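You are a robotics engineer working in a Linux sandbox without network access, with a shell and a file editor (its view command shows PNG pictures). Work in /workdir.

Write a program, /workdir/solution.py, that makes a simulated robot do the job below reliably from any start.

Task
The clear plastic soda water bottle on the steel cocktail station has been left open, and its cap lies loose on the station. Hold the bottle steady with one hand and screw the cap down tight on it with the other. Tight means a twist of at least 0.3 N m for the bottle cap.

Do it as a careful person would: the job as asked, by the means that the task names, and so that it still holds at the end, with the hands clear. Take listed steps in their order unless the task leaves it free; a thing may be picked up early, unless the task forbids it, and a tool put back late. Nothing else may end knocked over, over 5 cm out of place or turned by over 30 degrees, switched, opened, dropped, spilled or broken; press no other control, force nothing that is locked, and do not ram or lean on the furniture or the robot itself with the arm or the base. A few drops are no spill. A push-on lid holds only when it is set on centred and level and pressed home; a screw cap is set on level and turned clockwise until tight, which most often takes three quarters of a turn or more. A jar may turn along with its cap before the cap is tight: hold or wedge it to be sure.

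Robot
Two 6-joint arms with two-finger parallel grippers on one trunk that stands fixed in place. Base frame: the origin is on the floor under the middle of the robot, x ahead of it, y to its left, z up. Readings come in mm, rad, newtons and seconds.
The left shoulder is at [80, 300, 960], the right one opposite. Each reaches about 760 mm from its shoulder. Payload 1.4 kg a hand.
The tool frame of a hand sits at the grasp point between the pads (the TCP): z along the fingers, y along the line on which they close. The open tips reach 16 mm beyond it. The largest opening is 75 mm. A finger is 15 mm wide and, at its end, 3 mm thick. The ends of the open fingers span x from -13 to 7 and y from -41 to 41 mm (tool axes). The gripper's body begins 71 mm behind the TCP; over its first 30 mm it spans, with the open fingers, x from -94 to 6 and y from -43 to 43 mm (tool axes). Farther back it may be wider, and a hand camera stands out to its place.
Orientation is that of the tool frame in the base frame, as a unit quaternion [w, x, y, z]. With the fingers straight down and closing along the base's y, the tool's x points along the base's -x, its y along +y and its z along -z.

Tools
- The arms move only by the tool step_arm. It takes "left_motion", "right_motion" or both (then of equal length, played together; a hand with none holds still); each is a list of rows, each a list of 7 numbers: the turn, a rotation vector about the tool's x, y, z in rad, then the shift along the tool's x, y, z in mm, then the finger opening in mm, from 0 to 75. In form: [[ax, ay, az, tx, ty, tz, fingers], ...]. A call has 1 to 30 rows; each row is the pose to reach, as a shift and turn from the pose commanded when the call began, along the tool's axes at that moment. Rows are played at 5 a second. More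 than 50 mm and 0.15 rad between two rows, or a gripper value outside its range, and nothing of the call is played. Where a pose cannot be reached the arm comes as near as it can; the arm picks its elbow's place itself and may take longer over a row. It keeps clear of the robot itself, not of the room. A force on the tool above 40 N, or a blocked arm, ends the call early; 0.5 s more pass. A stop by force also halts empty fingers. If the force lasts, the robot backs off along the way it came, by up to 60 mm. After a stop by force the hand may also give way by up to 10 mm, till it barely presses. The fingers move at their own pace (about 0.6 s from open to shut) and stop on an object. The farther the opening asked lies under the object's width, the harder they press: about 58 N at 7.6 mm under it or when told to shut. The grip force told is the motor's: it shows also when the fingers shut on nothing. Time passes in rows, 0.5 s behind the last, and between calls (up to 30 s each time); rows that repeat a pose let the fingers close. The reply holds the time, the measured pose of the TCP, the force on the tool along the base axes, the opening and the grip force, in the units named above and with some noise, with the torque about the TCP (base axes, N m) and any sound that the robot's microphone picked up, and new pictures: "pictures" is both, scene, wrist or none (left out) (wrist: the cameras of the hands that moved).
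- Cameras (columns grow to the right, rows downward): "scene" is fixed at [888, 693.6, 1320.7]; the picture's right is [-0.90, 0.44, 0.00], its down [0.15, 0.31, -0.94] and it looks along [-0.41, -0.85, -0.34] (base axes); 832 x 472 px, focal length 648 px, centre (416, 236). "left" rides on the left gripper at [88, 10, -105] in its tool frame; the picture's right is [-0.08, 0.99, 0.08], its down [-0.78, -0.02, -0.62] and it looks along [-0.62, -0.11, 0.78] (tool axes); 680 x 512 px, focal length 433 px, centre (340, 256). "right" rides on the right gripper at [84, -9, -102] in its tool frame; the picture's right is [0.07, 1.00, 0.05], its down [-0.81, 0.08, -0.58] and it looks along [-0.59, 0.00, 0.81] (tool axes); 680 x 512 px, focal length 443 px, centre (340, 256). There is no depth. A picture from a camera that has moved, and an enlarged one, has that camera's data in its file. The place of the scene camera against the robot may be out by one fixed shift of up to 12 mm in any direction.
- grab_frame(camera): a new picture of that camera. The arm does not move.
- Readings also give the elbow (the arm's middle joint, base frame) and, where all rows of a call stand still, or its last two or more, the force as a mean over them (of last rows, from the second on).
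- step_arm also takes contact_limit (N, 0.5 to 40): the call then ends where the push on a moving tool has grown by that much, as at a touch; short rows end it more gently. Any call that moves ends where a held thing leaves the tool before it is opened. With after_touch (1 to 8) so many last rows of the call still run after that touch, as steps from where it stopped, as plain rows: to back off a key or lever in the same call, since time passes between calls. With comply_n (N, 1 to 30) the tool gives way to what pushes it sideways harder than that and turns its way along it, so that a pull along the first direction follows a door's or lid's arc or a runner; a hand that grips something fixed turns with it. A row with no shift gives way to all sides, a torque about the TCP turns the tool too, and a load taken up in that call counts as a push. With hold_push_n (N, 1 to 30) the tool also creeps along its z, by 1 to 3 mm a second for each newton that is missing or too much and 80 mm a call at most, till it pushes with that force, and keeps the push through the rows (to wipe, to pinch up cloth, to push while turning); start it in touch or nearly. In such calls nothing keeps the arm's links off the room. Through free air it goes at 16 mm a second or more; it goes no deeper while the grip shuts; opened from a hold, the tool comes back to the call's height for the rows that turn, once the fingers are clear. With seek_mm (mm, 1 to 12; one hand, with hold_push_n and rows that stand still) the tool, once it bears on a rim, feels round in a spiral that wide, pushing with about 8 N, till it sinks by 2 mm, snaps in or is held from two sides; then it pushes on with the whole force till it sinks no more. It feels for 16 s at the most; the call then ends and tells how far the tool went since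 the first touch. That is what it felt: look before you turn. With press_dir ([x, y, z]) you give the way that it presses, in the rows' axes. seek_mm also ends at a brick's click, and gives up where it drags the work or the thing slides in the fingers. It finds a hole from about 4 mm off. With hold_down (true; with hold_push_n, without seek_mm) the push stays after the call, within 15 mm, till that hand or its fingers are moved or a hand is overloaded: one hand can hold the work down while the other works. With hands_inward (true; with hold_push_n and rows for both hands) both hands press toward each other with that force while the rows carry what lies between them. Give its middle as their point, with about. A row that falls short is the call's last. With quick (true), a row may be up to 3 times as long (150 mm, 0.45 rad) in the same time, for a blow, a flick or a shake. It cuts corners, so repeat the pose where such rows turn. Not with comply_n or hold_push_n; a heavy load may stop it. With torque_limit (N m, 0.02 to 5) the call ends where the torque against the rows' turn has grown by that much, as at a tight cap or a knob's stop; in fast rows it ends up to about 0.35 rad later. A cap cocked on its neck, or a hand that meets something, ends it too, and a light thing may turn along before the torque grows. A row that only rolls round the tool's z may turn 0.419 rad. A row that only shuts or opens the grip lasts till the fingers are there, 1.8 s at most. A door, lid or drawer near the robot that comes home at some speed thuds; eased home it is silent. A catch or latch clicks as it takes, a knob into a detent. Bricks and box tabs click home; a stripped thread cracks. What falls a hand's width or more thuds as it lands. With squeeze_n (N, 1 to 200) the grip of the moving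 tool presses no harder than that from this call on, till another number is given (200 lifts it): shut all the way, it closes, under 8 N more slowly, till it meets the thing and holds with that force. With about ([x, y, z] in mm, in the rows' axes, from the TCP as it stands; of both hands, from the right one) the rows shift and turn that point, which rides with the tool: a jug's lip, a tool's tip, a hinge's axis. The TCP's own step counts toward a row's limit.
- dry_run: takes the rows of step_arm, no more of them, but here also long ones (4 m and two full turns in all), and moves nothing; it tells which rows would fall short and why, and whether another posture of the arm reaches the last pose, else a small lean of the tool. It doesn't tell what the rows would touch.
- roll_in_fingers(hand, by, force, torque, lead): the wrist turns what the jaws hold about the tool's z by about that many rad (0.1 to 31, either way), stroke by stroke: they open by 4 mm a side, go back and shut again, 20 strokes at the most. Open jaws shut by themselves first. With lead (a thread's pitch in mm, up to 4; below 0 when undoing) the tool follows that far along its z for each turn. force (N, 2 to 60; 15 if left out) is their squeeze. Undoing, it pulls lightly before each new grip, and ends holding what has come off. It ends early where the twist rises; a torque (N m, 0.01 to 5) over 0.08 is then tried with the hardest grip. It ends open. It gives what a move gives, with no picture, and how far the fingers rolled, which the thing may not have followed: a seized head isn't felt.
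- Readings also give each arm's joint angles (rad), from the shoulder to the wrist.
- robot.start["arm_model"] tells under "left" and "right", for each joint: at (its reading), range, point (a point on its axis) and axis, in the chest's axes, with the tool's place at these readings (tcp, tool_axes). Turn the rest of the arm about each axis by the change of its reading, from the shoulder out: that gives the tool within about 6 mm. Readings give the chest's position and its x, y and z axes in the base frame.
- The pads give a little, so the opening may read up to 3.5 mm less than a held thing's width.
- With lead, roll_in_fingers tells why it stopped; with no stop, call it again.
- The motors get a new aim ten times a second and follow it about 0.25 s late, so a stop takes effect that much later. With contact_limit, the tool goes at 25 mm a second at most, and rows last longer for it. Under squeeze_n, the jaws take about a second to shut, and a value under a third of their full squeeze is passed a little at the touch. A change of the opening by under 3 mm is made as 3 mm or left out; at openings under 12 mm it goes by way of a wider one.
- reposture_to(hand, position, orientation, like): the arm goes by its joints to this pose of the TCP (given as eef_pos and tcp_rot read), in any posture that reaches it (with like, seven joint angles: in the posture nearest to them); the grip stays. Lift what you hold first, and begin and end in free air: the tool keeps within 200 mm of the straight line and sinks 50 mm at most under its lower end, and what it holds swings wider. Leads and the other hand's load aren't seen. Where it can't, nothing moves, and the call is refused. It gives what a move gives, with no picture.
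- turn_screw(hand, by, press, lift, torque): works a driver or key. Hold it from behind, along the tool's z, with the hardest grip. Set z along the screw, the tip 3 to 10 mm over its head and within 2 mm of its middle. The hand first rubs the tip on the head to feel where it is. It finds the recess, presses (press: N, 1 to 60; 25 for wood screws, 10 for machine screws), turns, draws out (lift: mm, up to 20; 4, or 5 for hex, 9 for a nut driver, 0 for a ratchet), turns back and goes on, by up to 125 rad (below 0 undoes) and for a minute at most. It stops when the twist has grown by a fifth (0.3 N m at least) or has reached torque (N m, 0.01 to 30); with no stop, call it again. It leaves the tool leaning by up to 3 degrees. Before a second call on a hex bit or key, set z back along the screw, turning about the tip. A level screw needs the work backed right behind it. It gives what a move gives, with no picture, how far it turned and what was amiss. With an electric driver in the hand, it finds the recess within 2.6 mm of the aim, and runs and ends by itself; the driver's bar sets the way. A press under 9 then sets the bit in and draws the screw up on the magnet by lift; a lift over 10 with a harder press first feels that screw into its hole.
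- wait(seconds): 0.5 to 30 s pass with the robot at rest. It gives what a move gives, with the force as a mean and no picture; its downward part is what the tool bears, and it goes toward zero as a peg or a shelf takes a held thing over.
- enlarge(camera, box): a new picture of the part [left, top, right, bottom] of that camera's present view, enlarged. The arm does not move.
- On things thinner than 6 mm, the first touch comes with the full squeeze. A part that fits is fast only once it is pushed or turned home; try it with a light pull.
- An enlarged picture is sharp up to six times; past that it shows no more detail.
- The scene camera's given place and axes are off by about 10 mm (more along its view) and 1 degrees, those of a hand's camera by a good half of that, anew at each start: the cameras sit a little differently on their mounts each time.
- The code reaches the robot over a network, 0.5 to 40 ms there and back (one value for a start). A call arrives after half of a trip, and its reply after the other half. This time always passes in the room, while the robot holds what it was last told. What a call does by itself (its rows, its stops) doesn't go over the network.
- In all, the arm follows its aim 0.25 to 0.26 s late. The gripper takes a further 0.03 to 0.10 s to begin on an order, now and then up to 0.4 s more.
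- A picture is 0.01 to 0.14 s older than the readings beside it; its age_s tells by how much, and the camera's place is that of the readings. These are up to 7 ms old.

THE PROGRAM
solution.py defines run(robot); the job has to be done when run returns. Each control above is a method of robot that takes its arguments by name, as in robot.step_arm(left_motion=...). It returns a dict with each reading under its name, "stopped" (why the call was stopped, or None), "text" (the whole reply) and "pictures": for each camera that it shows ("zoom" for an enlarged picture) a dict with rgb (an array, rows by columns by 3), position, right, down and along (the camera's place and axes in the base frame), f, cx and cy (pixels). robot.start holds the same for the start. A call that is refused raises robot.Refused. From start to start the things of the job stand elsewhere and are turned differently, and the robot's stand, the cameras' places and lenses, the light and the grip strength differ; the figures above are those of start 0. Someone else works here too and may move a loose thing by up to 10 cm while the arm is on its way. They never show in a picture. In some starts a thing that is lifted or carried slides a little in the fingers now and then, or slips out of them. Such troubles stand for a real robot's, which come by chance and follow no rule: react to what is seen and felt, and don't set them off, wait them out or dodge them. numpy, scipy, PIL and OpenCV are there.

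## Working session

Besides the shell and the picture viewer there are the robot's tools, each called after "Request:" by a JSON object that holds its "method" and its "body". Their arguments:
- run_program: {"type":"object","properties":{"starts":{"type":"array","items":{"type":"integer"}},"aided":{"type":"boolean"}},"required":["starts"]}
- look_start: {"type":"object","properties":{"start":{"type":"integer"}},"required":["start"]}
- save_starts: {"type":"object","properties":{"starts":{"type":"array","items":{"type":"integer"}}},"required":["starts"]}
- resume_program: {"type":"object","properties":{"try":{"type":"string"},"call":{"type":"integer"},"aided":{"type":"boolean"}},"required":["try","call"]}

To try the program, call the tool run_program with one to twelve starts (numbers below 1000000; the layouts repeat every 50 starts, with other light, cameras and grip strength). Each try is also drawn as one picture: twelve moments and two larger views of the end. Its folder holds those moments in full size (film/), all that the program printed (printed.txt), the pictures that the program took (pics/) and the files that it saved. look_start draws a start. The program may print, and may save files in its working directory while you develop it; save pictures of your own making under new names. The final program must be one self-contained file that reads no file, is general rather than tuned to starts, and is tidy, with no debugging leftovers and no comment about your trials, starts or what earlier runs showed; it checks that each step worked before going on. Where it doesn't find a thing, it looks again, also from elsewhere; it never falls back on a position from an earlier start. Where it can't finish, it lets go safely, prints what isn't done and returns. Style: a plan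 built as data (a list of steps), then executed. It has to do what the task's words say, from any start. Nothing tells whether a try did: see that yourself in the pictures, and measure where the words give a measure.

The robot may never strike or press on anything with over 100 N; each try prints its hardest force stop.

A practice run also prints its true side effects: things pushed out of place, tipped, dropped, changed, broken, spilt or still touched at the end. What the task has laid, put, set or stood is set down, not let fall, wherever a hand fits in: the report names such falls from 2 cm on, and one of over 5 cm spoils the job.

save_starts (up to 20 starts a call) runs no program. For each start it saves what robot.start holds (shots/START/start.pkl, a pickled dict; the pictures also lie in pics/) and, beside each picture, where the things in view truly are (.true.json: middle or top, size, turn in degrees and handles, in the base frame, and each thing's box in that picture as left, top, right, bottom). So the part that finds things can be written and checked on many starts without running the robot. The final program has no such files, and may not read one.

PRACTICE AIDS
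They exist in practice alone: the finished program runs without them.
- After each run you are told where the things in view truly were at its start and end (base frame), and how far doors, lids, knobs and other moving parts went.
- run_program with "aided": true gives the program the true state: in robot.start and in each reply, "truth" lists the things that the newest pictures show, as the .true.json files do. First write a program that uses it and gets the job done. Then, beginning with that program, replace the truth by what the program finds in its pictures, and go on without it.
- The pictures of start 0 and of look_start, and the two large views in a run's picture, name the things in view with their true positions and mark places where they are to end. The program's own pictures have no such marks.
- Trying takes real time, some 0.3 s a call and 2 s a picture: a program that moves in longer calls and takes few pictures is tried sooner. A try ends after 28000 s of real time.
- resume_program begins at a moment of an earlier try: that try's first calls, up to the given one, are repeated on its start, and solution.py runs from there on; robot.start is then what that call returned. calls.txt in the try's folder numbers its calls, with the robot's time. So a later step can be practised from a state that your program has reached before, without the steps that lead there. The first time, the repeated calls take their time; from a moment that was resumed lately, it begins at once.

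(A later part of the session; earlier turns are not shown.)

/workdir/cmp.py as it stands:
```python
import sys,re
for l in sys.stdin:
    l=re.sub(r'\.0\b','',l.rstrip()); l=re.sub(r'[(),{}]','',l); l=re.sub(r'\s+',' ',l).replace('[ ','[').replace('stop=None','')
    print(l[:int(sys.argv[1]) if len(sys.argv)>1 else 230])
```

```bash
                sweep.append(way)
            elif sweep:
                break
        return sweep[:int(STROKE / STROKE_STEP) + 1]

    def work_places(self):
        """Places and headings for the held bottle that let the cap be turned, with their merits."""
        for aside in (0, 20, 40, 60, 80, 110):
            foot = self.home + aside * ahead(self.inward + 90)
            for swing in (0, 12, 24):
                heading = self.home_heading + swing
                pose = bottle_grip(foot, heading)
                if self.room(self.holder, pose, BOTTLE_WIDTH) > 8 and self.holder.reaches(pose):
                    sweep = self.stroke_at(foot, heading)
                    if len(sweep) > 2:
                        yield np.ptp(sweep) - 0.4 * aside - 0.3 * swing, (foot, heading, sweep)

    # Looking

    def rest(self, hand):
        hand.move(lookout(hand, *REST))

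    def look_around(self, hand, lookouts):
        self.views[hand] = []
        for place in lookouts:
            hand.move(lookout(hand, *place))
            self.views[hand].append(hand.look())
        self.rest(hand)

    def find(self, hand, outline, name):
        """Search the station for a thing: in the views at hand, else in new ones."""
        level, doubt = (790, 50) if self.edge is None else (self.edge[2], 5)
        for lookouts in (LOOKOUTS, OTHER_LOOKOUTS):
            if hand not in self.views:
                self.rest(hand)
                self.look_around(hand, lookouts)
            foot, score = outline.search(self.views[hand], np.array([590, 0, level]),
                                         (220, 400, doubt))
            if score > SEEN:
                return foot
            del self.views[hand]
        raise Setback(f"the {name} is not to be seen")

    def sight(self, hand, outline, foot, name, reach=25):
        """Check from close by that a thing still stands there, and place it more exactly."""
        found, score = outline.search([hand.look()], foot, (reach, reach, 6), 2.0)
        if score < SEEN or flat_distance(found, foot) > reach:
            raise Setback(f"the {name} is no longer where it was")
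        return found

    # Steps

    def calibrate(self):
        headings = []
        for hand in (self.holder, self.capper):
            self.views[hand], heading = hand.calibrate([lookout(hand, *at) for at in LOOKOUTS])
            headings.append(heading)
            self.rest(hand)
        self.room_heading = np.degrees(np.angle(np.exp(4j * np.radians(headings)).sum())) / 4

    def find_bottle(self):
        self.bottle = self.find(self.holder, BOTTLE, "open bottle")
        views = self.views.pop(self.holder)
        if self.edge is None:
            twin, score = BOTTLE.search(self.views[self.capper], self.bottle, (25, 25, 15))
            if score > SEEN:
                self.capper.shift += self.bottle - twin
                for view in self.views[self.capper]:
                    view.position += self.bottle - twin
            self.inward, self.edge = front_edge(views + self.views[self.capper], self.bottle,
                                                self.room_heading)
        beside = self.bottle + 220 * ahead(self.inward - 90)
        foot, score = STILL_WATER.search(views, beside, (170, 170, 5))
        self.neighbour = foot if score > 0.7 * SEEN and flat_distance(foot, self.bottle) > 50 else None

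    def hold_bottle(self):
        hand = self.holder
        heading = best(self.bottle_headings(), "there is no room to take the bottle")
        overview = Pose(self.bottle + 150 * UP - 160 * ahead(heading), attitude(heading, 48))
        hand.move(overview)
        way_back = [overview]
        try:
            self.bottle = self.sight(hand, BOTTLE, self.bottle, "bottle")
            way_back.insert(0, bottle_grip(self.bottle, heading, 90))
            hand.move(way_back[0])
            hand.settle(bottle_grip(self.bottle, heading, 65), within=3)
            self.bottle[:2] = self.sight(hand, BOTTLE, self.bottle, "bottle", 15)[:2]
            hand.settle(bottle_grip(self.bottle, heading, 42), within=2)
            hand.settle(bottle_grip(self.bottle, heading))
            hand.shut(HOLD_SQUEEZE)
            if not hand.holds(BOTTLE_WIDTH):
                raise Setback("the fingers missed the bottle")
        except Setback:
            hand.open(OPEN)
            hand.move(*way_back, speed=80)
            raise
        self.home = self.bottle
        self.hold_heading = self.home_heading = heading

    def slide_bottle(self, foot, heading):
        if flat_distance(foot, self.bottle) > 1 or heading != self.hold_heading:
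            self.holder.settle(bottle_grip(foot, heading), speed=25, within=2.5)
            self.bottle, self.hold_heading = foot, heading
        if not self.holder.holds(BOTTLE_WIDTH):
            raise Setback("the bottle is no longer held")

    def find_cap(self):
        self.cap = self.find(self.capper, CAP, "cap")
        del self.views[self.capper]

    def sight_cap(self, heading, *distances):
        for distance in distances:
            pose = cap_grip(self.cap, heading, 45)
            self.capper.move(pose + -distance * pose.axes[:, 2])
            self.cap = self.sight(self.capper, CAP, self.cap, "cap")

    def grip_cap(self, heading, tilt):
        hand, pose = self.capper, cap_grip(self.cap, heading, tilt)
        hand.move(pose + (30 * UP - 35 * ahead(heading)))
        hand.settle(pose + 12 * UP, within=2.5)
        hand.settle(pose, speed=25)
        self.held = hand.pose().inverse() @ Pose(self.cap, yaw(heading))
        self.held.place[1] = 0
        hand.shut(CAP_SQUEEZE)
        if not hand.holds(CAP_WIDTH):
            raise Setback("the fingers missed the cap")

    def leave_cap(self):
        """Open the cap's hand and draw it back the way it points."""
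        hand = self.capper
        hand.open(CAP_OPENING)
        back = ahead(bearing(hand.goal.axes[:, 1]) + 90)
        hand.move(hand.goal + (12 * UP + 25 * back), hand.goal + (40 * UP + 60 * back), speed=60)

    def take_cap(self):
        """Take the cap with a level hand; for that the camera has to hang beyond the edge."""
        hand = self.capper
        hand.open(CAP_OPENING)
        try:
            if not any(self.cap_grips(self.cap, [CAP_TILT], 12)):
                heading, tilt = best(self.cap_grips(self.cap, [36, 42, 46, 50, 56, 65], 0),
                                     "there is no room to take the cap")
                self.sight_cap(heading, 120, 50)
                spot = best(self.cap_spots(heading, tilt), "there is no free place for the cap")
                self.grip_cap(heading, tilt)
                end = cap_grip(spot, heading, tilt)
                hand.move(hand.goal + 6 * UP, end + 6 * UP, end + -2 * UP, speed=50)
                self.cap = (hand.pose() @ self.held).place
                self.leave_cap()
            heading, tilt = best(self.cap_grips(self.cap, [CAP_TILT], 6),
                                 "there is no room to take the cap")
            self.sight_cap(heading, 120, 50)
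            self.grip_cap(heading, tilt)
        except Setback:
            self.leave_cap()
            raise

    def over(self, cap, heading):
        """The tool's pose that puts the held cap at a pose, with the hand coming from a heading."""
        pose = cap @ self.held.inverse()
        swing = heading + 90 - bearing(pose.axes[:, 1])
        return Pose(cap.place, cap.axes @ yaw(swing)) @ self.held.inverse()

    def check_cap_held(self):
        if not self.capper.holds(CAP_WIDTH):
            raise Setback("the cap has left the fingers")

    def carry_cap(self):
        hand = self.capper
        foot, heading, self.sweep = best(self.work_places(), "the neck is out of reach")
        start = hand.goal + 25 * UP
        aside = best(((min(12, *(self.cap_room(start + (shift * ahead(self.inward + 90) + rise * UP))
                                 for rise in range(0, 260, 25))) - 0.01 * shift, shift)
                      for shift in (0, 20, 40, 60)), "")
        clear = start + aside * ahead(self.inward + 90)
        hand.move(start, clear, clear + (BOTTLE_HEIGHT + 5) * UP, speed=80)
        self.check_cap_held()
        self.slide_bottle(foot, heading)
        self.neck = Pose(self.bottle + BOTTLE_HEIGHT * UP, np.eye(3))
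        hand.move(self.over(self.neck + 30 * UP, self.sweep[0]), speed=80)
        self.check_cap_held()

    def sight_neck(self, reach):
        """Measure the held cap and the neck below it in one picture."""
        hand = self.capper
        cap = hand.pose() @ self.held
        view = hand.look_closely((cap.place + self.neck.place) / 2)
        cap, cap_score = CAP_FROM_BELOW.measure(view, cap, reach)
        neck, neck_score = NECK.measure(view, self.neck, reach)
        if min(cap_score, neck_score) < 0.5 * SEEN:
            raise Setback("cap and neck are not to be seen together")
        self.held, self.neck = hand.pose().inverse() @ cap, neck

    def cap_gap(self):
        """How high the held cap's lower rim is over the top of the neck."""
        return (self.capper.pose() @ self.held).place[2] - self.neck.place[2]

    def seat_cap(self):
        hand = self.capper
        for height, reach in ((16, 12), (7, 6)):
            hand.settle(self.over(self.neck + height * UP, self.sweep[0]), speed=30, within=2)
            self.sight_neck(reach)
        centred = self.over(self.neck, self.sweep[0])
        for step in range(30):
            gap = self.cap_gap()
            if gap < -4:
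                break
            hand.correct(centred + (gap - 1.5) * UP if gap > 2 else centred + gap * UP)
            hand.move(centred + max(5 - 1.5 * step, -8) * UP)
        else:
            raise Setback("the cap stays on the rim of the neck")
        hand.move(centred + -(SEAT_DEPTH + 10) * UP, speed=15)
        self.check_cap_held()
        if self.cap_gap() > 5 - SEAT_DEPTH:
            raise Setback("the cap does not go down on the neck")

    def twist(self):
        """The twist between cap and bottle, as both wrists feel it."""
        return (self.capper.read("ft_torque")[2] - self.holder.read("ft_torque")[2]) / 2

    def tighten(self):
        hand, turned = self.capper, 0.0
        while turned < 900:
            for heading in self.sweep[1:]:
                turned += STROKE_STEP
                hand.move(self.over(self.neck + -(SEAT_DEPTH + 4) * UP, heading))
                if self.twist() > TIGHT:
                    return
            hand.open(CAP_OPENING)
            hand.settle(self.over(self.neck + -SEAT_DEPTH * UP, self.sweep[0]))
            hand.shut(CAP_SQUEEZE)
            self.check_cap_held()
        raise Setback("the cap turns without getting tight")

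    def let_go(self):
        self.leave_cap()
        self.rest(self.capper)
        if self.holder.opening == 0:
            self.slide_bottle(self.home, self.home_heading)
            self.holder.open(OPEN)
            self.holder.move(bottle_grip(self.bottle, self.hold_heading, 120), speed=60)
        self.rest(self.holder)


@dataclass
class Step:
    aim: str
    action: object
    retry_from: object


PLAN = [
    Step("calibrate the hands", Job.calibrate, None),
    Step("find the open bottle", Job.find_bottle, Job.find_bottle),
    Step("hold the bottle", Job.hold_bottle, Job.find_bottle),
    Step("find the cap", Job.find_cap, Job.find_cap),
    Step("take the cap", Job.take_cap, Job.find_cap),
    Step("carry the cap to the neck", Job.carry_cap, Job.find_cap),
    Step("set the cap on the neck", Job.seat_cap, Job.seat_cap),
    Step("screw the cap tight", Job.tighten, None),
]


def run(robot):
    job, index, retries = Job(robot), 0, 5
    while index < len(PLAN):
        step = PLAN[index]
        try:
            step.action(job)
            index += 1
        except (Setback, robot.Refused) as setback:
            print(f"Could not {step.aim}: {setback}.")
            if step.retry_from is None or retries == 0:
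                print("Not done: " + ", ".join(left.aim for left in PLAN[index:]) + ".")
                break
            index, retries = [s.action for s in PLAN].index(step.retry_from), retries - 1
    job.let_go()
E
cat > dev/tail.py <<'E'

# ---- dev logging (not part of the final program)
import pickle, traceback, time, sys
np.set_printoptions(precision=1,suppress=True,linewidth=250)
_T=[]; _S=[]; _J={}; _TR={}
def say(*a): _T.append(' '.join(str(x) for x in a))
def _where():
    f=sys._getframe(); n=[]
    while f:
        if isinstance(f.f_locals.get('self'),Job): n.append(f.f_code.co_name)
        f=f.f_back
    return n[0] if n else ''
def _truth(r):
    if 'truth' not in r: return
    t=r['truth']; t=t['things'] if isinstance(t,dict) else t
    oth=[x['centre'][:2] for x in t if x['name'].endswith('bottle') and not x['name'].startswith('soda')]
    _TR.setdefault('oth',[]); _TR['oth']+= [o for o in oth if o not in _TR['oth']]
    for x in t:
        if x['name']=='soda water bottle': _TR['B']=x
        if x['name']=='still water bottle': _TR['S']=x
        if x['name']=='bottle cap' and x['centre'][1]>-330 and all(np.hypot(*np.subtract(o,x['centre'][:2]))>8 for o in _TR['oth']): _TR['C']=x
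def _tr(): return ' '.join(f"{k}{np.array(_TR[k]['centre'])} y{_TR[k]['yaw']:.0f} t{_TR[k]['tilt']:.0f}" for k in 'BC' if k in _TR)
class _Proxy:
    def __init__(s,robot): s._r=robot; s.start=robot.start; s.Refused=robot.Refused; s.n=0; _truth(robot.start)
    def __getattr__(s,name):
        def call(**kw):
            r=getattr(s._r,name)(**kw); s.n+=1; _truth(r); j=_J.get('job')
            if name=='step_arm' and j:
                h=j.capper if 'left_motion' in kw else j.holder; h.readings.update(r); p=h.pose()
                ex=[(k,v) for k,v in r.items() if not k.startswith(('left_','right_','chest','left joints','right joints')) and k not in('stopped','clock','text','pictures','truth')]
                w=_where(); g=''
                if w in('seat_cap','tighten','lower_cap','stroke') and j.neck is not None: g=f' rel{(j.capper.pose()@j.held).place-j.neck.place} T{r["left_ft_torque"][2]},{r["right_ft_torque"][2]}'
                say(f"{s.n} {w} {h.side[0]} t{r['clock']:.0f} p{np.round(p.place)} e{p.place-h.goal.place} r{np.degrees(turn_vector(p.axes@h.goal.axes.T))} o{h.read('opening')}{g}",_tr(),r['stopped'] or '',ex or '')
            return r
        return call
def _name(o): return [k for k,v in globals().items() if v is o][0]
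def _pack(v): return (cv2.imencode('.png',v.rgb)[1],v.focal,v.centre,v.position.copy(),v.axes.copy(),np.packbits(v.free>0))
def _wrap(cls,name,fn):
    old=getattr(cls,name)
    def new(*a,**k):
        t=time.time(); r=old(*a,**k); fn(a,r,time.time()-t); return r
    setattr(cls,name,new)
def _s(a,r,t):
    n=_name(a[0]); k={'CAP':'C','BOTTLE':'B','STILL_WATER':'S'}.get(n); tr=_TR.get(k)
    tr=tr and np.r_[tr['centre'][:2],tr['foot_top_z'][0]]
    say(f'# {len(_S)} search {n} v{len(a[1])} {r[0]} s{r[1]:.2f} moved{r[0]-a[2] if len(a[1])==1 else ""} err{r[0]-tr if tr is not None else ""} {t:.1f}s'); _S.append((n,[_pack(v) for v in a[1]],[np.copy(x) for x in a[2:]],(r[0].copy(),r[1]),tr))
def _m(a,r,t):
    n=_name(a[0]); say(f'# {len(_S)} measure {n} {r[0].place} lean{np.degrees(r[0].axes[:2,2])} s{r[1]:.2f} moved{r[0].place-a[2].place} {t:.1f}s',_tr()); _S.append((n,[_pack(a[1])],(a[2].place,a[2].axes,a[3]),(r[0].place,r[0].axes,r[1]),dict(_TR)))
_wrap(Outline,'search',_s); _wrap(Outline,'measure',_m)
_wrap(Job,'__init__',lambda a,r,t:_J.update(job=a[0]))
_wrap(Hand,'calibrate',lambda a,r,t:say('# cal',a[0].side,np.degrees(a[0].offsets[3:]),a[0].shift,'lens',a[0].lens,'room %.1f'%r[1]))
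_best=best
def best(o,l):
    t=time.time(); o=list(o); say('# best',l,len(o),max(o,key=lambda x:x[0]) if o else '','%.1fs'%(time.time()-t)); return _best(o,l)
_fe=front_edge
def front_edge(v,b,h):
    r=_fe(v,b,h); say('# edge %.1f'%r[0],r[1],'depth %.0f'%flat_distance(r[1],b)); return r
_print=print
def print(*a): say('# PRINT',*a); _print(*a)
_run=run
def run(robot):
    try: _run(_Proxy(robot))
    except Exception: say('# CRASH',traceback.format_exc()); _print(traceback.format_exc()[-400:])
    finally:
        open('log.txt','w').write('\n'.join(_T).replace('np.float64','')+'\n'); pickle.dump(_S,open('see.pkl','wb'))
E
cat >> lib.py <<'E'
def unpack(p):
    png,f,c,pos,ax,fr=p; rgb=cv2.imdecode(png,1)
    v=View(dict(rgb=rgb,f=f,cx=c[0]+.5,cy=c[1]+.5),pos,ax); v.free=np.unpackbits(fr).reshape(rgb.shape[:2]).astype(np.float32); return v
def seen(run): return pickle.load(open(run+'/see.pkl','rb'))
E
cat > mk.sh <<'E'
cd /workdir; cat src/*.py dev/tail.py > solution.py; python3 -c "import solution"
E
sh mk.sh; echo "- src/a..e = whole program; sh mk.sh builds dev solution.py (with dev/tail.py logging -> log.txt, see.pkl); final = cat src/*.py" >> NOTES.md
```

```text
/dev/vda        252G  2.4G   79G   3% /
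```

Request:
{"method": "run_program", "body": {"starts": [0,17], "aided": true}}

```text
start 0: the program ran to its end; ended at 265 s after 200 calls; force stops 0; side effects: none; picture: runs/011_start0/film.png
truly, at the start (base frame, mm): soda water bottle middle [682.0, -74.0, 901.0], turned -1.0 degrees; still water bottle middle [653.0, -226.0, 875.0], turned -111.0 degrees; bottle cap middle [653.0, -226.0, 960.0], turned -111.0 degrees; lime juice bottle middle [672.0, -451.0, 871.0], turned -83.0 degrees; bottle cap middle [672.0, -451.0, 950.0], turned -83.0 degrees; bottle cap middle [659.0, 103.0, 794.0], turned 140.0 degrees; sugar syrup bottle middle [671.0, -572.0, 904.0], turned -46.0 degrees; bottle cap middle [671.0, -572.0, 1017.0], turned -46.0 degrees; whisky bottle middle [746.0, -566.0, 913.0], turned 89.0 degrees
truly, at the end (base frame, mm): soda water bottle middle [680.0, -72.0, 901.0], turned -3.0 degrees; bottle cap middle [653.0, -226.0, 960.0], turned -111.0 degrees; still water bottle middle [653.0, -226.0, 875.0], turned -111.0 degrees; bottle cap middle [672.0, -451.0, 950.0], turned -83.0 degrees; bottle cap middle [680.0, -72.0, 1011.0], turned -165.0 degrees; lime juice bottle middle [672.0, -451.0, 871.0], turned -83.0 degrees
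Could not set the cap on the neck: the cap stays on the rim of the neck.
Could not set the cap on the neck: the left hand does not get to its place.

start 17: the program ran to its end; ended at 106 s after 72 calls; force stops 0; side effects: soda station is still touched; picture: runs/011_start17/film.png
truly, at the start (base frame, mm): soda water bottle middle [495.0, -70.0, 902.0], turned -138.0 degrees; still water bottle middle [445.0, -253.0, 876.0], turned -61.0 degrees; bottle cap middle [445.0, -253.0, 961.0], turned -61.0 degrees; lime juice bottle middle [395.0, -496.0, 872.0], turned -91.0 degrees; bottle cap middle [395.0, -496.0, 951.0], turned -91.0 degrees; bar spoon middle [522.0, -422.0, 960.0], turned 168.0 degrees; rinse tin middle [519.0, -455.0, 872.0], turned 77.0 degrees; bottle cap middle [519.0, 63.0, 795.0], turned 136.0 degrees; sugar syrup bottle middle [379.0, -593.0, 905.0], turned -153.0 degrees; whisky bottle middle [455.0, -603.0, 914.0], turned 85.0 degrees; white rum bottle middle [506.0, -673.0, 942.0], turned 127.0 degrees
truly, at the end (base frame, mm): soda water bottle middle [494.0, -70.0, 902.0], turned -137.0 degrees; still water bottle middle [445.0, -253.0, 876.0], turned -61.0 degrees; bottle cap middle [445.0, -253.0, 961.0], turned -61.0 degrees; bar spoon middle [522.0, -422.0, 960.0], turned 168.0 degrees; large shaker tin middle [849.0, -97.0, 1252.0], turned 46.0 degrees; rinse tin middle [519.0, -455.0, 872.0], turned 77.0 degrees; strainer tin middle [874.0, -227.0, 1228.0], turned 83.0 degrees; fine strainer middle [838.0, -210.0, 1290.0], turned 14.0 degrees; lime juice bottle middle [395.0, -496.0, 872.0], turned -91.0 degrees; bottle cap middle [395.0, -496.0, 951.0], turned -91.0 degrees
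Could not set the cap on the neck: the cap does not go down on the neck.
Could not set the cap on the neck: row 8 steps farther than a row can; nothing moved.
Could not set the cap on the neck: row 1 steps farther than a row can; nothing moved.
Could not set the cap on the neck: row 1 steps farther than a row can; nothing moved.
Could not set the cap on the neck: row 1 steps farther than a row can; nothing moved.
Could not set the cap on the neck: row 1 steps farther than a row can; nothing moved.
Not done: set the cap on the neck, screw the cap tight.
f"{self.side}_motion": rows}, **options)
  File "solution.py", line 978, in call
    r=getattr(s._r,name)(**kw); s.n+=1; _truth(r); j=_J.get('job')
           ~~~~~~~~~~~~^^
Refused: row 1 steps farther than a row can; nothing moved
```

```bash
cd /workdir && cat runs/011_start0/log.txt | python3 cmp.py 175 | head -130
```

```text
1 calibrate r t2 p[310. -271. 1018.] e[0. -1.1 -1.8] r[-0.1 0.4 -0.4] o75 B[682. -74. 901.] y-1 t0 C[659. 103. 794.] y140 t0
3 calibrate r t4 p[324. -291. 1065.] e[-1.1 -1.3 -0.2] r[-0.1 0.3 -0.5] o75 B[682. -74. 901.] y-1 t0 C[659. 103. 794.] y140 t0
5 calibrate r t6 p[362. -146. 1003.] e[-3.4 -0.5 -1.8] r[-0.1 0.4 0.2] o75 B[682. -74. 901.] y-1 t0 C[659. 103. 794.] y140 t0
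7 calibrate r t8 p[383. -127. 1088.] e[7.9 3.3 2.7] r[1. -2.1 -0.2] o75 B[682. -74. 901.] y-1 t0 C[659. 103. 794.] y140 t0
# cal right [2.4 -2.3 2.9] [10. -9. -2.3] lens [76.9 -9.5 -97.1] room 4.5
9 rest r t11 p[329. -270. 1040.] e[-1. -0.5 0.1] r[-0. 0.2 -0.1] o75 B[682. -74. 901.] y-1 t0 C[659. 103. 794.] y140 t0
10 calibrate l t13 p[310. 272. 1018.] e[0.3 1.7 -2.5] r[0. 0.4 0.3] o75 B[682. -74. 901.] y-1 t0 C[659. 103. 794.] y140 t0
12 calibrate l t15 p[326. 292. 1065.] e[1.5 1.5 0.3] r[-0.2 0.3 0.3] o75 B[682. -74. 901.] y-1 t0 C[659. 103. 794.] y140 t0
14 calibrate l t17 p[364. 144. 1005.] e[-0.7 -0.9 0. ] r[0.1 0.4 -0.1] o75 B[682. -74. 901.] y-1 t0 C[659. 103. 794.] y140 t0
16 calibrate l t19 p[383. 127. 1086.] e[8.3 -3.1 1. ] r[-1.2 -2. 0.1] o75 B[682. -74. 901.] y-1 t0 C[659. 103. 794.] y140 t0
# cal left [-2.4 0.3 -0.2] [-10.1 -1. 1.7] lens [88.5 16.5 -102.3] room 3.4
18 rest l t22 p[329. 270. 1039.] e[-1.2 -0. -0.9] r[-0.1 0. 0.2] o75 B[682. -74. 901.] y-1 t0 C[659. 103. 794.] y140 t0
# 0 search BOTTLE v4 [685.9 -68.9 781.2] s0.51 moved err[3.9 5.1 -1.8] 13.8s
# 1 search BOTTLE v4 [680.9 -76.7 785.4] s0.44 moved err[-1.1 -2.7 2.4] 0.3s
# edge 3.9 [605.1 -74.4 781.2] depth 81
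# 2 search STILL_WATER v4 [654.5 -223.5 784. ] s0.45 moved err[1.5 2.5 1. ] 1.0s
# best there is no room to take the bottle 15 18 20.265213871251795 0.1s
19 hold_bottle r t40 p[535. -126. 931.] e[-0.9 -1.7 0.2] r[0.1 0.1 -0.2] o75 B[682. -74. 901.] y-1 t0 C[659. 103. 794.] y140 t0
# 3 search BOTTLE v1 [682. -67.3 784.9] s0.66 moved[-3.8 1.6 3.6] err[0. 6.7 1.9] 0.2s
21 hold_bottle r t42 p[599. -97. 896.] e[-1. 0.2 -4. ] r[-0.4 0.6 0.1] o75 B[682. -74. 901.] y-1 t0 C[659. 103. 794.] y140 t0
22 hold_bottle r t44 p[624. -90. 899.] e[-0. -1.2 -0.6] r[-0.1 -0.1 -0.1] o75 B[682. -74. 901.] y-1 t0 C[659. 103. 794.] y140 t0
# 4 search BOTTLE v1 [676.6 -72.5 779.2] s0.42 moved[-5.5 -5.2 -5.6] err[-5.4 1.5 -3.8] 0.2s
24 hold_bottle r t45 p[640. -86. 898.] e[0.4 0.1 -1.4] r[-0. -0.2 -0.2] o75 B[682. -74. 901.] y-1 t0 C[659. 103. 794.] y140 t0
25 hold_bottle r t46 p[677. -73. 899.] e[-2.2 -1.9 -0.4] r[-0. -0.1 0. ] o75 B[682. -74. 901.] y-1 t0 C[659. 103. 794.] y140 t0
26 hold_bottle r t47 p[679. -71. 900.] e[0.1 0.2 -0.2] r[-0.1 -0.1 0. ] o75 B[682. -74. 901.] y-1 t0 C[659. 103. 794.] y140 t0
27 hold_bottle r t50 p[680. -71. 900.] e[0.1 0.3 -0.1] r[0.1 -0.1 0. ] o50.4 B[682. -74. 901.] y-2 t0 C[659. 103. 794.] y140 t0
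# 5 search CAP v4 [666.7 106.2 776.6] s0.42 moved err[7.7 3.2 -6.4] 1.5s
28 take_cap l t53 p[333. 278. 1034.] e[3.4 7.7 -5.6] r[-0.2 -0. -0. ] o58 B[682. -74. 901.] y-2 t0 C[659. 103. 794.] y140 t0
# best there is no room to take the cap 9 16.381779158198064 6.291295807092368 80 0.0s
29 sight_cap l t56 p[580. 96. 880.] e[0.1 -0.9 -0. ] r[-0.1 0.3 -0.3] o58 B[682. -74. 901.] y-2 t0 C[659. 103. 794.] y140 t0
# 6 search CAP v1 [670.7 107.1 779.3] s0.77 moved[3.9 0.9 2.7] err[11.7 4.1 -3.7] 0.2s
31 sight_cap l t58 p[632. 106. 832.] e[-0.7 2.9 -1.7] r[0.1 0.2 0.2] o58 B[682. -74. 901.] y-2 t0 C[659. 103. 794.] y140 t0
# 7 search CAP v1 [668.9 110.6 780.8] s0.77 moved[-1.8 3.5 1.6] err[9.9 7.6 -2.2] 0.2s
33 grip_cap l t60 p[633. 106. 821.] e[-1.3 -1.2 -1.8] r[0.1 0.6 -0.3] o58 B[682. -74. 901.] y-2 t0 C[659. 103. 794.] y140 t0
34 grip_cap l t61 p[667. 111. 805.] e[-1.5 0.4 0.2] r[-0.2 -0.1 0.1] o58 B[682. -74. 901.] y-2 t0 C[659. 103. 794.] y140 t0
35 grip_cap l t63 p[668. 111. 792.] e[-1.1 0.6 -1.3] r[0.1 0.7 0. ] o58 B[682. -74. 901.] y-2 t0 C[659. 103. 794.] y140 t0
36 grip_cap l t64 p[668. 110. 792.] e[-0.7 -0.1 -1.4] r[0. -0.1 0. ] o58 B[682. -74. 901.] y-2 t0 C[659. 103. 794.] y140 t0
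37 grip_cap l t64 p[670. 110. 794.] e[1.2 -0.5 1.4] r[-0.2 -0.4 -0. ] o58 B[682. -74. 901.] y-2 t0 C[659. 103. 794.] y140 t0
38 grip_cap l t65 p[670. 110. 795.] e[1.2 -0.5 1.9] r[-0.2 -0.5 -0. ] o58 B[682. -74. 901.] y-2 t0 C[659. 103. 794.] y140 t0
39 grip_cap l t66 p[668. 110. 792.] e[-0.2 -0.1 -0.7] r[0.1 0.3 -0.1] o58 B[682. -74. 901.] y-2 t0 C[659. 103. 794.] y140 t0
40 grip_cap l t68 p[668. 110. 792.] e[-0.2 -0.1 -0.7] r[0.1 0.2 -0.1] o36.1 B[682. -74. 901.] y-2 t0 C[660. 102. 795.] y139 t0
# best the neck is out of reach 12 13.8 array[672.5 -12.7 784.9] 44.265213871251795 [-4.540190404436586 -12.040190404436586 -19.540190404436586 -27.040190404436586 -34.5401904
# best 4 12 0 0.0s
41 carry_cap l t74 p[668. 111. 1054.] e[-0.3 0.2 -3.6] r[0.2 0.5 -0.2] o36.1 B[682. -74. 901.] y-2 t0 C[660. 102. 1056.] y139 t0
42 slide_bottle r t77 p[679. -15. 900.] e[4.3 -4.6 -0.2] r[0.1 -0.4 -1.4] o50.4 B[684. -21. 901.] y20 t0 C[660. 102. 1056.] y139 t0
43 slide_bottle r t78 p[678. -13. 901.] e[3. -2.3 0.9] r[-0.1 -0.2 -0.5] o50.4 B[683. -20. 901.] y21 t0 C[660. 102. 1056.] y139 t0
44 slide_bottle r t79 p[677. -12. 901.] e[2.3 -1.6 1.1] r[-0.1 -0.2 -0.3] o50.4 B[683. -19. 901.] y21 t0 C[660. 102. 1056.] y139 t0
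45 slide_bottle r t80 p[676. -11. 900.] e[1.1 -0.1 0.6] r[0. -0.2 -0.1] o50.4 B[681. -17. 901.] y22 t0 C[660. 102. 1056.] y139 t0
46 carry_cap l t82 p[672. -11. 1057.] e[0.1 1.4 -4. ] r[0.2 0.4 -0.2] o36.1 B[681. -17. 901.] y22 t0 C[664. -17. 1058.] y129 t1
47 seat_cap l t84 p[672. -12. 1045.] e[-0.5 1.1 -2.1] r[0.2 0.4 -0.2] o36.1 rel[-0.6 1.2 13.9] T0.06-0.06 B[681. -17. 901.] y22 t0 C[664. -18. 1046.] y129 t1
48 seat_cap l t84 p[672. -13. 1045.] e[-0.4 -0.2 -1.9] r[0.2 0.3 -0.1] o36.1 rel[-0.5 -0.2 14.1] T-0.01-0.07 B[681. -17. 901.] y22 t0 C[664. -19. 1046.] y129 t0
# 8 measure CAP_FROM_BELOW [670.9 -13.2 1037.1] lean[1.1 0.1] s0.68 moved[-1.1 -0.3 3.2] 0.5s B[681. -17. 901.] y22 t0 C[664. -19. 1046.] y129 t0
# 9 measure NECK [688.4 -12.6 1019.6] lean[1. -1.1] s0.48 moved[15.9 0.1 -0.3] 0.4s B[681. -17. 901.] y22 t0 C[664. -19. 1046.] y129 t0
50 seat_cap l t87 p[689. -11. 1031.] e[-0.3 1.8 -3.6] r[-0.1 0.2 0. ] o36.1 rel[-0.4 1.8 3.4] T0.05-0.08 B[681. -17. 901.] y22 t0 C[679. -20. 1032.] y129 t1
51 seat_cap l t88 p[689. -13. 1033.] e[0.3 -0.4 -1.8] r[-0.1 0.1 0. ] o36.1 rel[0.3 -0.5 5.2] T-0.01-0.08 B[681. -17. 901.] y22 t0 C[681. -20. 1034.] y129 t1
# 10 measure CAP_FROM_BELOW [689.1 -13.3 1025.3] lean[0.7 -1.9] s0.55 moved[0.4 -0.2 0.5] 0.2s B[681. -17. 901.] y22 t0 C[681. -20. 1034.] y129 t1
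# 11 measure NECK [693.6 -11.3 1022.8] lean[2.4 1.6] s0.60 moved[5.2 1.3 3.2] 0.3s B[681. -17. 901.] y22 t0 C[681. -20. 1034.] y129 t1
53 seat_cap l t89 p[695. -11. 1029.] e[1.2 -0.6 -6.6] r[-1.5 0.5 -0.1] o36.1 rel[1.1 -0.8 -1.6] T-0.03-0.04 B[681. -17. 901.] y22 t0 C[686. -20. 1031.] y129 t4
54 seat_cap l t90 p[694. -12. 1030.] e[0.3 -1.3 -4.4] r[-0.8 0.5 -0.3] o36.1 rel[0.2 -1.4 -0.9] T-0.04-0.05 B[681. -17. 901.] y22 t0 C[686. -19. 1030.] y129 t4
55 seat_cap l t91 p[695. -11. 1029.] e[0.7 -0.6 -3. ] r[-0.8 0.3 -0.2] o36.1 rel[0.6 -0.7 -1. ] T0.01-0.09 B[681. -17. 901.] y22 t0 C[686. -19. 1030.] y128 t4
56 seat_cap l t92 p[694. -11. 1029.] e[0.3 -0.3 -1.9] r[-0.4 -0.3 -0.2] o36.1 rel[0.3 -0.3 -1.4] T-0.04-0.09 B[681. -17. 901.] y22 t0 C[686. -19. 1030.] y129 t3
57 seat_cap l t93 p[693. -9. 1028.] e[-0.9 1.1 -1.2] r[0. 0.2 0.1] o36.1 rel[-1. 1.1 -2.2] T-0.04-0.04 B[681. -17. 901.] y22 t0 C[685. -17. 1030.] y129 t3
58 seat_cap l t94 p[693. -10. 1029.] e[-1.1 0.9 0.5] r[-0. 0.1 0.1] o36.1 rel[-1.1 0.9 -2. ] T-0.03-0.06 B[681. -17. 901.] y22 t0 C[685. -17. 1030.] y129 t3
59 seat_cap l t95 p[693. -10. 1028.] e[-0.9 0.1 1.7] r[0. 0.2 -0. ] o36.1 rel[-1. 0.2 -2.3] T-0.06-0.1 B[681. -17. 901.] y22 t0 C[685. -17. 1030.] y129 t3
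60 seat_cap l t96 p[694. -9. 1029.] e[-0.3 1.6 3.7] r[-0. 0.1 0.2] o36.1 rel[-0.3 1.6 -1.8] T-0.01-0.06 B[681. -17. 901.] y22 t0 C[685. -17. 1030.] y129 t3
61 seat_cap l t97 p[694. -10. 1028.] e[-0. 0.2 4.6] r[-0. -0.2 0. ] o36.1 rel[0. 0.2 -2.4] T-0.01-0.08 B[681. -17. 901.] y22 t0 C[686. -17. 1030.] y129 t3
62 seat_cap l t98 p[695. -11. 1028.] e[0.8 -0.7 6. ] r[-0.1 -0.5 0. ] o36.1 rel[0.9 -0.7 -2. ] T-0.01-0.1 B[681. -17. 901.] y22 t0 C[687. -18. 1030.] y129 t3
63 seat_cap l t98 p[696. -11. 1028.] e[1.8 -0.7 5.4] r[-0.3 -0.8 0.1] o36.1 rel[1.9 -0.8 -2.6] T-0.08-0.03 B[681. -17. 901.] y22 t0 C[688. -18. 1030.] y129 t3
64 seat_cap l t99 p[697. -12. 1028.] e[2.4 -1. 5.8] r[-0.3 -0.9 0.2] o36.1 rel[2.5 -1.1 -2.2] T-0.04-0.04 B[681. -17. 901.] y22 t0 C[688. -18. 1030.] y129 t3
65 seat_cap l t100 p[697. -10. 1030.] e[3. 0.6 7. ] r[-0.5 -1. 0.3] o36.1 rel[3.1 0.5 -1. ] T0.07-0.02 B[681. -17. 901.] y22 t0 C[688. -18. 1030.] y129 t3
66 seat_cap l t101 p[696. -12. 1029.] e[2. -1.5 6.5] r[-0.5 -1. 0. ] o36.1 rel[2.1 -1.6 -1.5] T0.04-0.03 B[681. -17. 901.] y22 t0 C[688. -18. 1030.] y129 t3
67 seat_cap l t102 p[698. -10. 1028.] e[3.4 0.1 5.5] r[-0.6 -1.1 0.3] o36.1 rel[3.5 0. -2.5] T0.04-0.02 B[681. -17. 901.] y22 t0 C[689. -18. 1030.] y129 t3
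68 seat_cap l t103 p[694. -12. 1029.] e[0.1 -1.2 6.7] r[0. -0. -0.1] o36.1 rel[0.1 -1.2 -1.3] T0.05-0.07 B[681. -17. 901.] y22 t0 C[687. -17. 1030.] y129 t3
69 seat_cap l t104 p[696. -9. 1029.] e[1.8 1. 6.4] r[-0.3 -0.7 0.2] o36.1 rel[1.9 1. -1.6] T0.06-0.1 B[681. -17. 901.] y22 t0 C[687. -18. 1030.] y129 t3
70 seat_cap l t105 p[695. -12. 1028.] e[1. -1.4 5.5] r[-0.3 -0.4 -0.1] o36.1 rel[1. -1.4 -2.5] T0-0.07 B[681. -17. 901.] y22 t0 C[687. -18. 1030.] y129 t3
71 seat_cap l t106 p[696. -10. 1029.] e[1.4 0.3 6.6] r[-0.2 -0.2 -0.1] o36.1 rel[1.4 0.3 -1.4] T0.050.01 B[681. -17. 901.] y22 t0 C[687. -18. 1030.] y129 t3
72 seat_cap l t107 p[694. -12. 1030.] e[0. -1.5 7.4] r[-0. 0. -0.2] o36.1 rel[0. -1.5 -0.6] T-0.050 B[681. -17. 901.] y22 t0 C[686. -18. 1032.] y129 t3
73 seat_cap l t108 p[694. -11. 1029.] e[-0.1 -0. 6.9] r[0.1 0.1 -0.1] o36.1 rel[-0.1 -0. -1.1] T0-0.04 B[681. -17. 901.] y22 t0 C[686. -18. 1031.] y129 t3
74 seat_cap l t109 p[694. -11. 1029.] e[0. -0.6 6.2] r[0. 0.1 -0.2] o36.1 rel[0. -0.6 -1.8] T-0.02-0.11 B[681. -17. 901.] y22 t0 C[686. -18. 1030.] y129 t3
75 seat_cap l t110 p[695. -10. 1029.] e[1.3 0.9 6.6] r[-0.1 -0.3 0. ] o36.1 rel[1.3 0.9 -1.4] T0.02-0.01 B[681. -17. 901.] y22 t0 C[687. -18. 1030.] y129 t3
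76 seat_cap l t110 p[695. -12. 1028.] e[1. -1.9 5.9] r[-0.2 -0.2 -0.2] o36.1 rel[1. -1.9 -2.1] T-0.03-0.09 B[680. -17. 901.] y22 t0 C[687. -18. 1030.] y129 t3
77 seat_cap l t112 p[696. -11. 1029.] e[1.5 -0.9 6.7] r[-0.5 -0.8 -0.1] o36.1 rel[1.6 -1. -1.3] T-0.01-0.02 B[680. -17. 901.] y22 t0 C[687. -19. 1030.] y129 t3
78 seat_cap l t112 p[696. -12. 1029.] e[1.5 -1.1 6.2] r[-0.5 -0.8 -0.1] o36.1 rel[1.6 -1.2 -1.8] T-0.03-0.05 B[680. -17. 901.] y22 t0 C[687. -19. 1030.] y129 t3
79 seat_cap l t113 p[695. -12. 1029.] e[1.1 -1.9 6.1] r[-0.5 -0.7 -0.2] o36.1 rel[1.2 -1.9 -1.9] T-0.04-0.05 B[680. -17. 901.] y22 t0 C[687. -19. 1030.] y129 t3
80 seat_cap l t114 p[696. -11. 1029.] e[1.7 -0.5 6.1] r[-0.4 -0.7 0. ] o36.1 rel[1.8 -0.5 -1.9] T-0.07-0.06 B[680. -17. 901.] y22 t0 C[687. -18. 1030.] y129 t3
81 seat_cap l t115 p[695. -12. 1029.] e[1.2 -1.2 6.3] r[-0.3 -0.5 -0.1] o36.1 rel[1.2 -1.2 -1.7] T-0.01-0.05 B[680. -17. 901.] y22 t0 C[687. -18. 1030.] y129 t3
82 seat_cap l t116 p[695. -10. 1030.] e[0.7 0.7 7.3] r[-0.1 -0.2 0.2] o36.1 rel[0.7 0.7 -0.7] T-0.03-0.03 B[680. -16. 901.] y22 t0 C[686. -17. 1030.] y129 t3
# PRINT Could not set the cap on the neck: the cap stays on the rim of the neck.
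83 seat_cap l t118 p[693. -12. 1040.] e[-1.5 -1.5 -6. ] r[0.6 0.9 -0.1] o36.1 rel[-1.7 -1.4 10. ] T0.03-0.04 B[680. -16. 901.] y22 t0 C[690. -14. 1040.] y129 t3
84 seat_cap l t118 p[695. -7. 1051.] e[0.4 3.3 4.5] r[0. 0.2 0.4] o36.1 rel[0.3 3.3 20.5] T0-0.05 B[680. -16. 901.] y22 t0 C[693. -9. 1050.] y130 t3
85 seat_cap l t119 p[696. -6. 1058.] e[1.7 4.1 11.2] r[-0.6 -0.7 0.4] o36.1 rel[1.8 4. 27.2] T0.01-0.09 B[680. -16. 901.] y22 t0 C[694. -10. 1059.] y130 t3
86 seat_cap l t120 p[693. -13. 1060.] e[-0.9 -2. 13.6] r[-0.7 -0.9 -0.4] o36.1 rel[-0.8 -2.1 29.6] T0-0.06 B[680. -16. 901.] y22 t0 C[692. -15. 1060.] y129 t3
87 seat_cap l t121 p[694. -10. 1056.] e[0.2 0.4 9.9] r[-0.4 -1. 0.1] o36.1 rel[0.3 0.3 25.9] T-0.01-0.04 B[680. -16. 901.] y22 t0 C[692. -13. 1055.] y129 t3
88 seat_cap l t122 p[694. -11. 1057.] e[-0.2 -0.4 10.5] r[-0.6 -0.9 -0.1] o36.1 rel[-0.1 -0.5 26.5] T-0.02-0.06 B[680. -16. 901.] y22 t0 C[692. -13. 1055.] y129 t3
89 seat_cap l t123 p[694. -12. 1055.] e[-0.2 -1.7 8.7] r[-0.5 -0.9 0.1] o36.1 rel[-0.1 -1.7 24.7] T-0.03-0.07 B[680. -16. 901.] y22 t0 C[692. -13. 1055.] y129 t3
90 seat_cap l t124 p[694. -9. 1060.] e[0. 1.2 13.7] r[-0.8 -1.3 0.2] o36.1 rel[0.2 1.1 29.7] T0.02-0.02 B[680. -16. 901.] y22 t0 C[691. -12. 1059.] y129 t3
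# PRINT Could not set the cap on the neck: the left hand does not get to its place.
91 seat_cap l t125 p[694. -9. 1060.] e[-0.1 1.1 13.2] r[-0.8 -1.3 0.2] o36.1 rel[0.1 1. 29.2] T0.03-0.1 B[680. -16. 901.] y22 t0 C[691. -12. 1059.] y129 t3
92 seat_cap l t126 p[696. -10. 1055.] e[2.1 0.4 8.9] r[-0.6 -1. 0.1] o36.1 rel[2.2 0.3 24.9] T0.01-0.08 B[680. -16. 901.] y22 t0 C[694. -14. 1057.] y129 t3
93 seat_cap l t127 p[696. -10. 1062.] e[1.7 0.9 15.7] r[-0.9 -1.4 -0.1] o36.1 rel[1.9 0.8 31.7] T-0.06-0.09 B[680. -16. 901.] y22 t0 C[692. -18. 1063.] y129 t3
94 seat_cap l t128 p[693. -14. 1063.] e[-1.5 -3.1 16.2] r[-0.9 -1.3 -0.4] o36.1 rel[-1.3 -3.2 32.3] T0.01-0.03 B[680. -16. 901.] y22 t0 C[691. -19. 1063.] y129 t3
95 seat_cap l t129 p[694. -9. 1057.] e[0.3 1.2 10.2] r[-0.7 -1.1 -0.1] o36.1 rel[0.4 1.1 26.2] T0.010 B[680. -16. 901.] y22 t0 C[691. -13. 1055.] y129 t3
96 seat_cap l t130 p[696. -10. 1039.] e[1.8 0.9 -7.8] r[0.2 0.3 0.3] o36.1 rel[1.7 0.9 8.2] T0.030.02 B[680. -16. 901.] y22 t0 C[692. -12. 1038.] y129 t3
97 seat_cap l t130 p[693. -13. 1052.] e[-0.7 -2.3 5.6] r[-0.4 -0.6 -0.1] o36.1 rel[-0.6 -2.3 21.6] T0.01-0.07 B[680. -15. 901.] y22 t0 C[692. -13. 1051.] y129 t3
98 seat_cap l t131 p[695. -9. 1042.] e[0.5 1.5 -4.6] r[0.3 0.4 0.2] o36.1 rel[0.4 1.6 11.4] T0.010.04 B[680. -15. 901.] y22 t0 C[691. -12. 1041.] y129 t3
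# 12 measure CAP_FROM_BELOW [693.8 -9.4 1034. ] lean[2.5 1.4] s0.58 moved[-0.2 0.3 -0.2] 0.5s B[680. -15. 901.] y22 t0 C[691. -12. 1041.] y129 t3
# 13 measure NECK [679.9 -11.8 1021.1] lean[-0.4 1. ] s0.65 moved[-13.7 -0.6 -1.7] 0.4s B[680. -15. 901.] y22 t0 C[691. -12. 1041.] y129 t3
100 seat_cap l t134 p[676. -11. 1031.] e[-3.8 0.9 -4.8] r[0.3 0.4 -0.3] o36.1 rel[-3.9 0.9 2.2] T-0.030.03 B[680. -15. 901.] y22 t0 C[668. -17. 1031.] y128 t1
101 seat_cap l t135 p[679. -11. 1046.] e[-1.6 0.3 10.2] r[-0.6 -1. 0.1] o36.1 rel[-1.4 0.2 17.2] T-0.03-0.08 B[680. -15. 901.] y22 t0 C[671. -17. 1048.] y129 t3
102 seat_cap l t136 p[680. -11. 1039.] e[-0.4 0.1 3.3] r[-0.2 -0.3 -0. ] o36.1 rel[-0.4 0.1 10.3] T0.03-0.03 B[680. -15. 901.] y22 t0 C[672. -18. 1041.] y129 t2
103 seat_cap l t136 p[681. -11. 1040.] e[0.9 0.2 3.8] r[-0.3 -0.5 0.1] o36.1 rel[1. 0.1 10.8] T0-0.04 B[680. -15. 901.] y22 t0 C[673. -19. 1041.] y129 t2
104 seat_cap l t137 p[680. -11. 1037.] e[-0.3 0.5 0.6] r[0.2 0.1 0.1] o36.1 rel[-0.3 0.5 7.6] T0-0.05 B[680. -15. 901.] y22 t0 C[672. -18. 1038.] y129 t1
# 14 measure CAP_FROM_BELOW [679.7 -11.6 1028.4] lean[-0.1 1.8] s0.55 moved[0.1 -0.3 -0.3] 0.1s B[680. -15. 901.] y22 t0 C[672. -18. 1038.] y129 t1
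# 15 measure NECK [687.5 -8.1 1019.9] lean[1.1 1.4] s0.56 moved[7.6 3.8 -1.2] 0.2s B[680. -15. 901.] y22 t0 C[672. -18. 1038.] y129 t1
106 seat_cap l t139 p[690. -9. 1028.] e[1.8 -1.9 -5.3] r[0.3 0.1 0. ] o36.1 rel[1.8 -1.9 -0.3] T0-0.06 B[679. -15. 901.] y22 t0 C[680. -19. 1030.] y129 t1
107 seat_cap l t140 p[690. -7. 1029.] e[2.3 0.1 -3.1] r[-0.1 0.1 -0.3] o36.1 rel[2.3 0.1 0.4] T0.02-0.01 B[679. -15. 901.] y22 t0 C[681. -17. 1030.] y128 t1
108 seat_cap l t140 p[690. -9. 1029.] e[1.6 -1.2 -1.2] r[-0.1 -0. -0.3] o36.1 rel[1.6 -1.2 0.8] T-0.07-0.08 B[679. -15. 901.] y22 t0 C[681. -17. 1030.] y128 t1
109 seat_cap l t141 p[689. -8. 1029.] e[1.4 -0.8 0.5] r[-0.3 -0.3 -0.3] o36.1 rel[1.4 -0.8 1. ] T-0.07-0.05 B[679. -15. 901.] y22 t0 C[680. -17. 1030.] y128 t1
110 seat_cap l t142 p[688. -7. 1027.] e[0.2 0.1 -0.5] r[0. -0.1 0.3] o36.1 rel[0.2 0.1 -1.5] T-0.07-0.07 B[679. -15. 901.] y22 t0 C[680. -15. 1028.] y129 t1
111 seat_cap l t143 p[688. -6. 1016.] e[-0.4 2. -9.9] r[0.7 1.1 0.2] o36.1 rel[-0.6 2.1 -12.4] T0.07-0.06 B[679. -15. 901.] y22 t0 C[678. -14. 1017.] y129 t1
112 seat_cap l t146 p[687. -5. 1012.] e[-1. 2.5 9. ] r[0.3 -0.6 0.2] o36.1 rel[-0.9 2.6 -16. ] T-0.05-0.03 B[678. -14. 901.] y21 t0 C[678. -14. 1014.] y129 t0
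113 tighten l t147 p[688. -5. 1013.] e[-0.2 2.5 4.3] r[0.4 -0.4 0.4] o36.1 rel[-0.1 2.5 -14.7] T0.10.04 B[678. -14. 901.] y21 t0 C[678. -14. 1014.] y122 t0
114 tighten l t148 p[688. -5. 1013.] e[-0.5 2.3 3.9] r[0.7 -0.5 0.5] o36.1 rel[-0.4 2.4 -15.1] T0.010.02 B[678. -14. 901.] y21 t0 C[678. -14. 1014.] y114 t0
115 tighten l t149 p[688. -6. 1013.] e[-0.3 2. 3.8] r[0.7 -0.5 0.1] o36.1 rel[-0.3 2.1 -15.2] T0.06-0.06 B[678. -14. 901.] y21 t0 C[679. -14. 1014.] y106 t0
116 tighten l t150 p[687. -6. 1012.] e[-0.8 2.1 2.8] r[0.6 -0.6 0.3] o36.1 rel[-0.7 2.2 -16.2] T0.04-0.07 B[678. -14. 901.] y21 t0 C[678. -13. 1014.] y99 t1
117 tighten l t151 p[688. -6. 1012.] e[-0.5 1.8 2.4] r[0.6 -0.8 0.1] o36.1 rel[-0.4 1.9 -16.6] T0-0.15 B[678. -14. 901.] y21 t0 C[679. -13. 1014.] y91 t1
118 tighten l t152 p[688. -7. 1012.] e[-0.6 1.4 2.7] r[0.5 -0.9 -0.3] o36.1 rel[-0.5 1.4 -16.3] T0.02-0.1 B[679. -14. 901.] y20 t0 C[679. -14. 1014.] y83 t1
119 tighten l t154 p[688. -6. 996.] e[-0.4 2.3 -12.7] r[0.9 1. -0. ] o58.2 rel[-0.6 2.4 -31.7] T-0.03-0.04 B[679. -14. 901.] y20 t0 C[679. -14. 1014.] y83 t0
120 tighten l t156 p[687. -3. 997.] e[-1.1 4.2 -16. ] r[1.3 1.8 0.3] o58.2 rel[-1.4 4.4 -31. ] T-0.08-0.09 B[679. -14. 901.] y20 t0 C[679. -14. 1014.] y83 t0
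121 tighten l t157 p[687. -5. 1007.] e[-0.9 2.4 -6.3] r[0.6 1.2 0.1] o58.2 rel[-1.1 2.5 -21.3] T-0.04-0.05 B[679. -14. 901.] y20 t0 C[679. -14. 1014.] y83 t0
```

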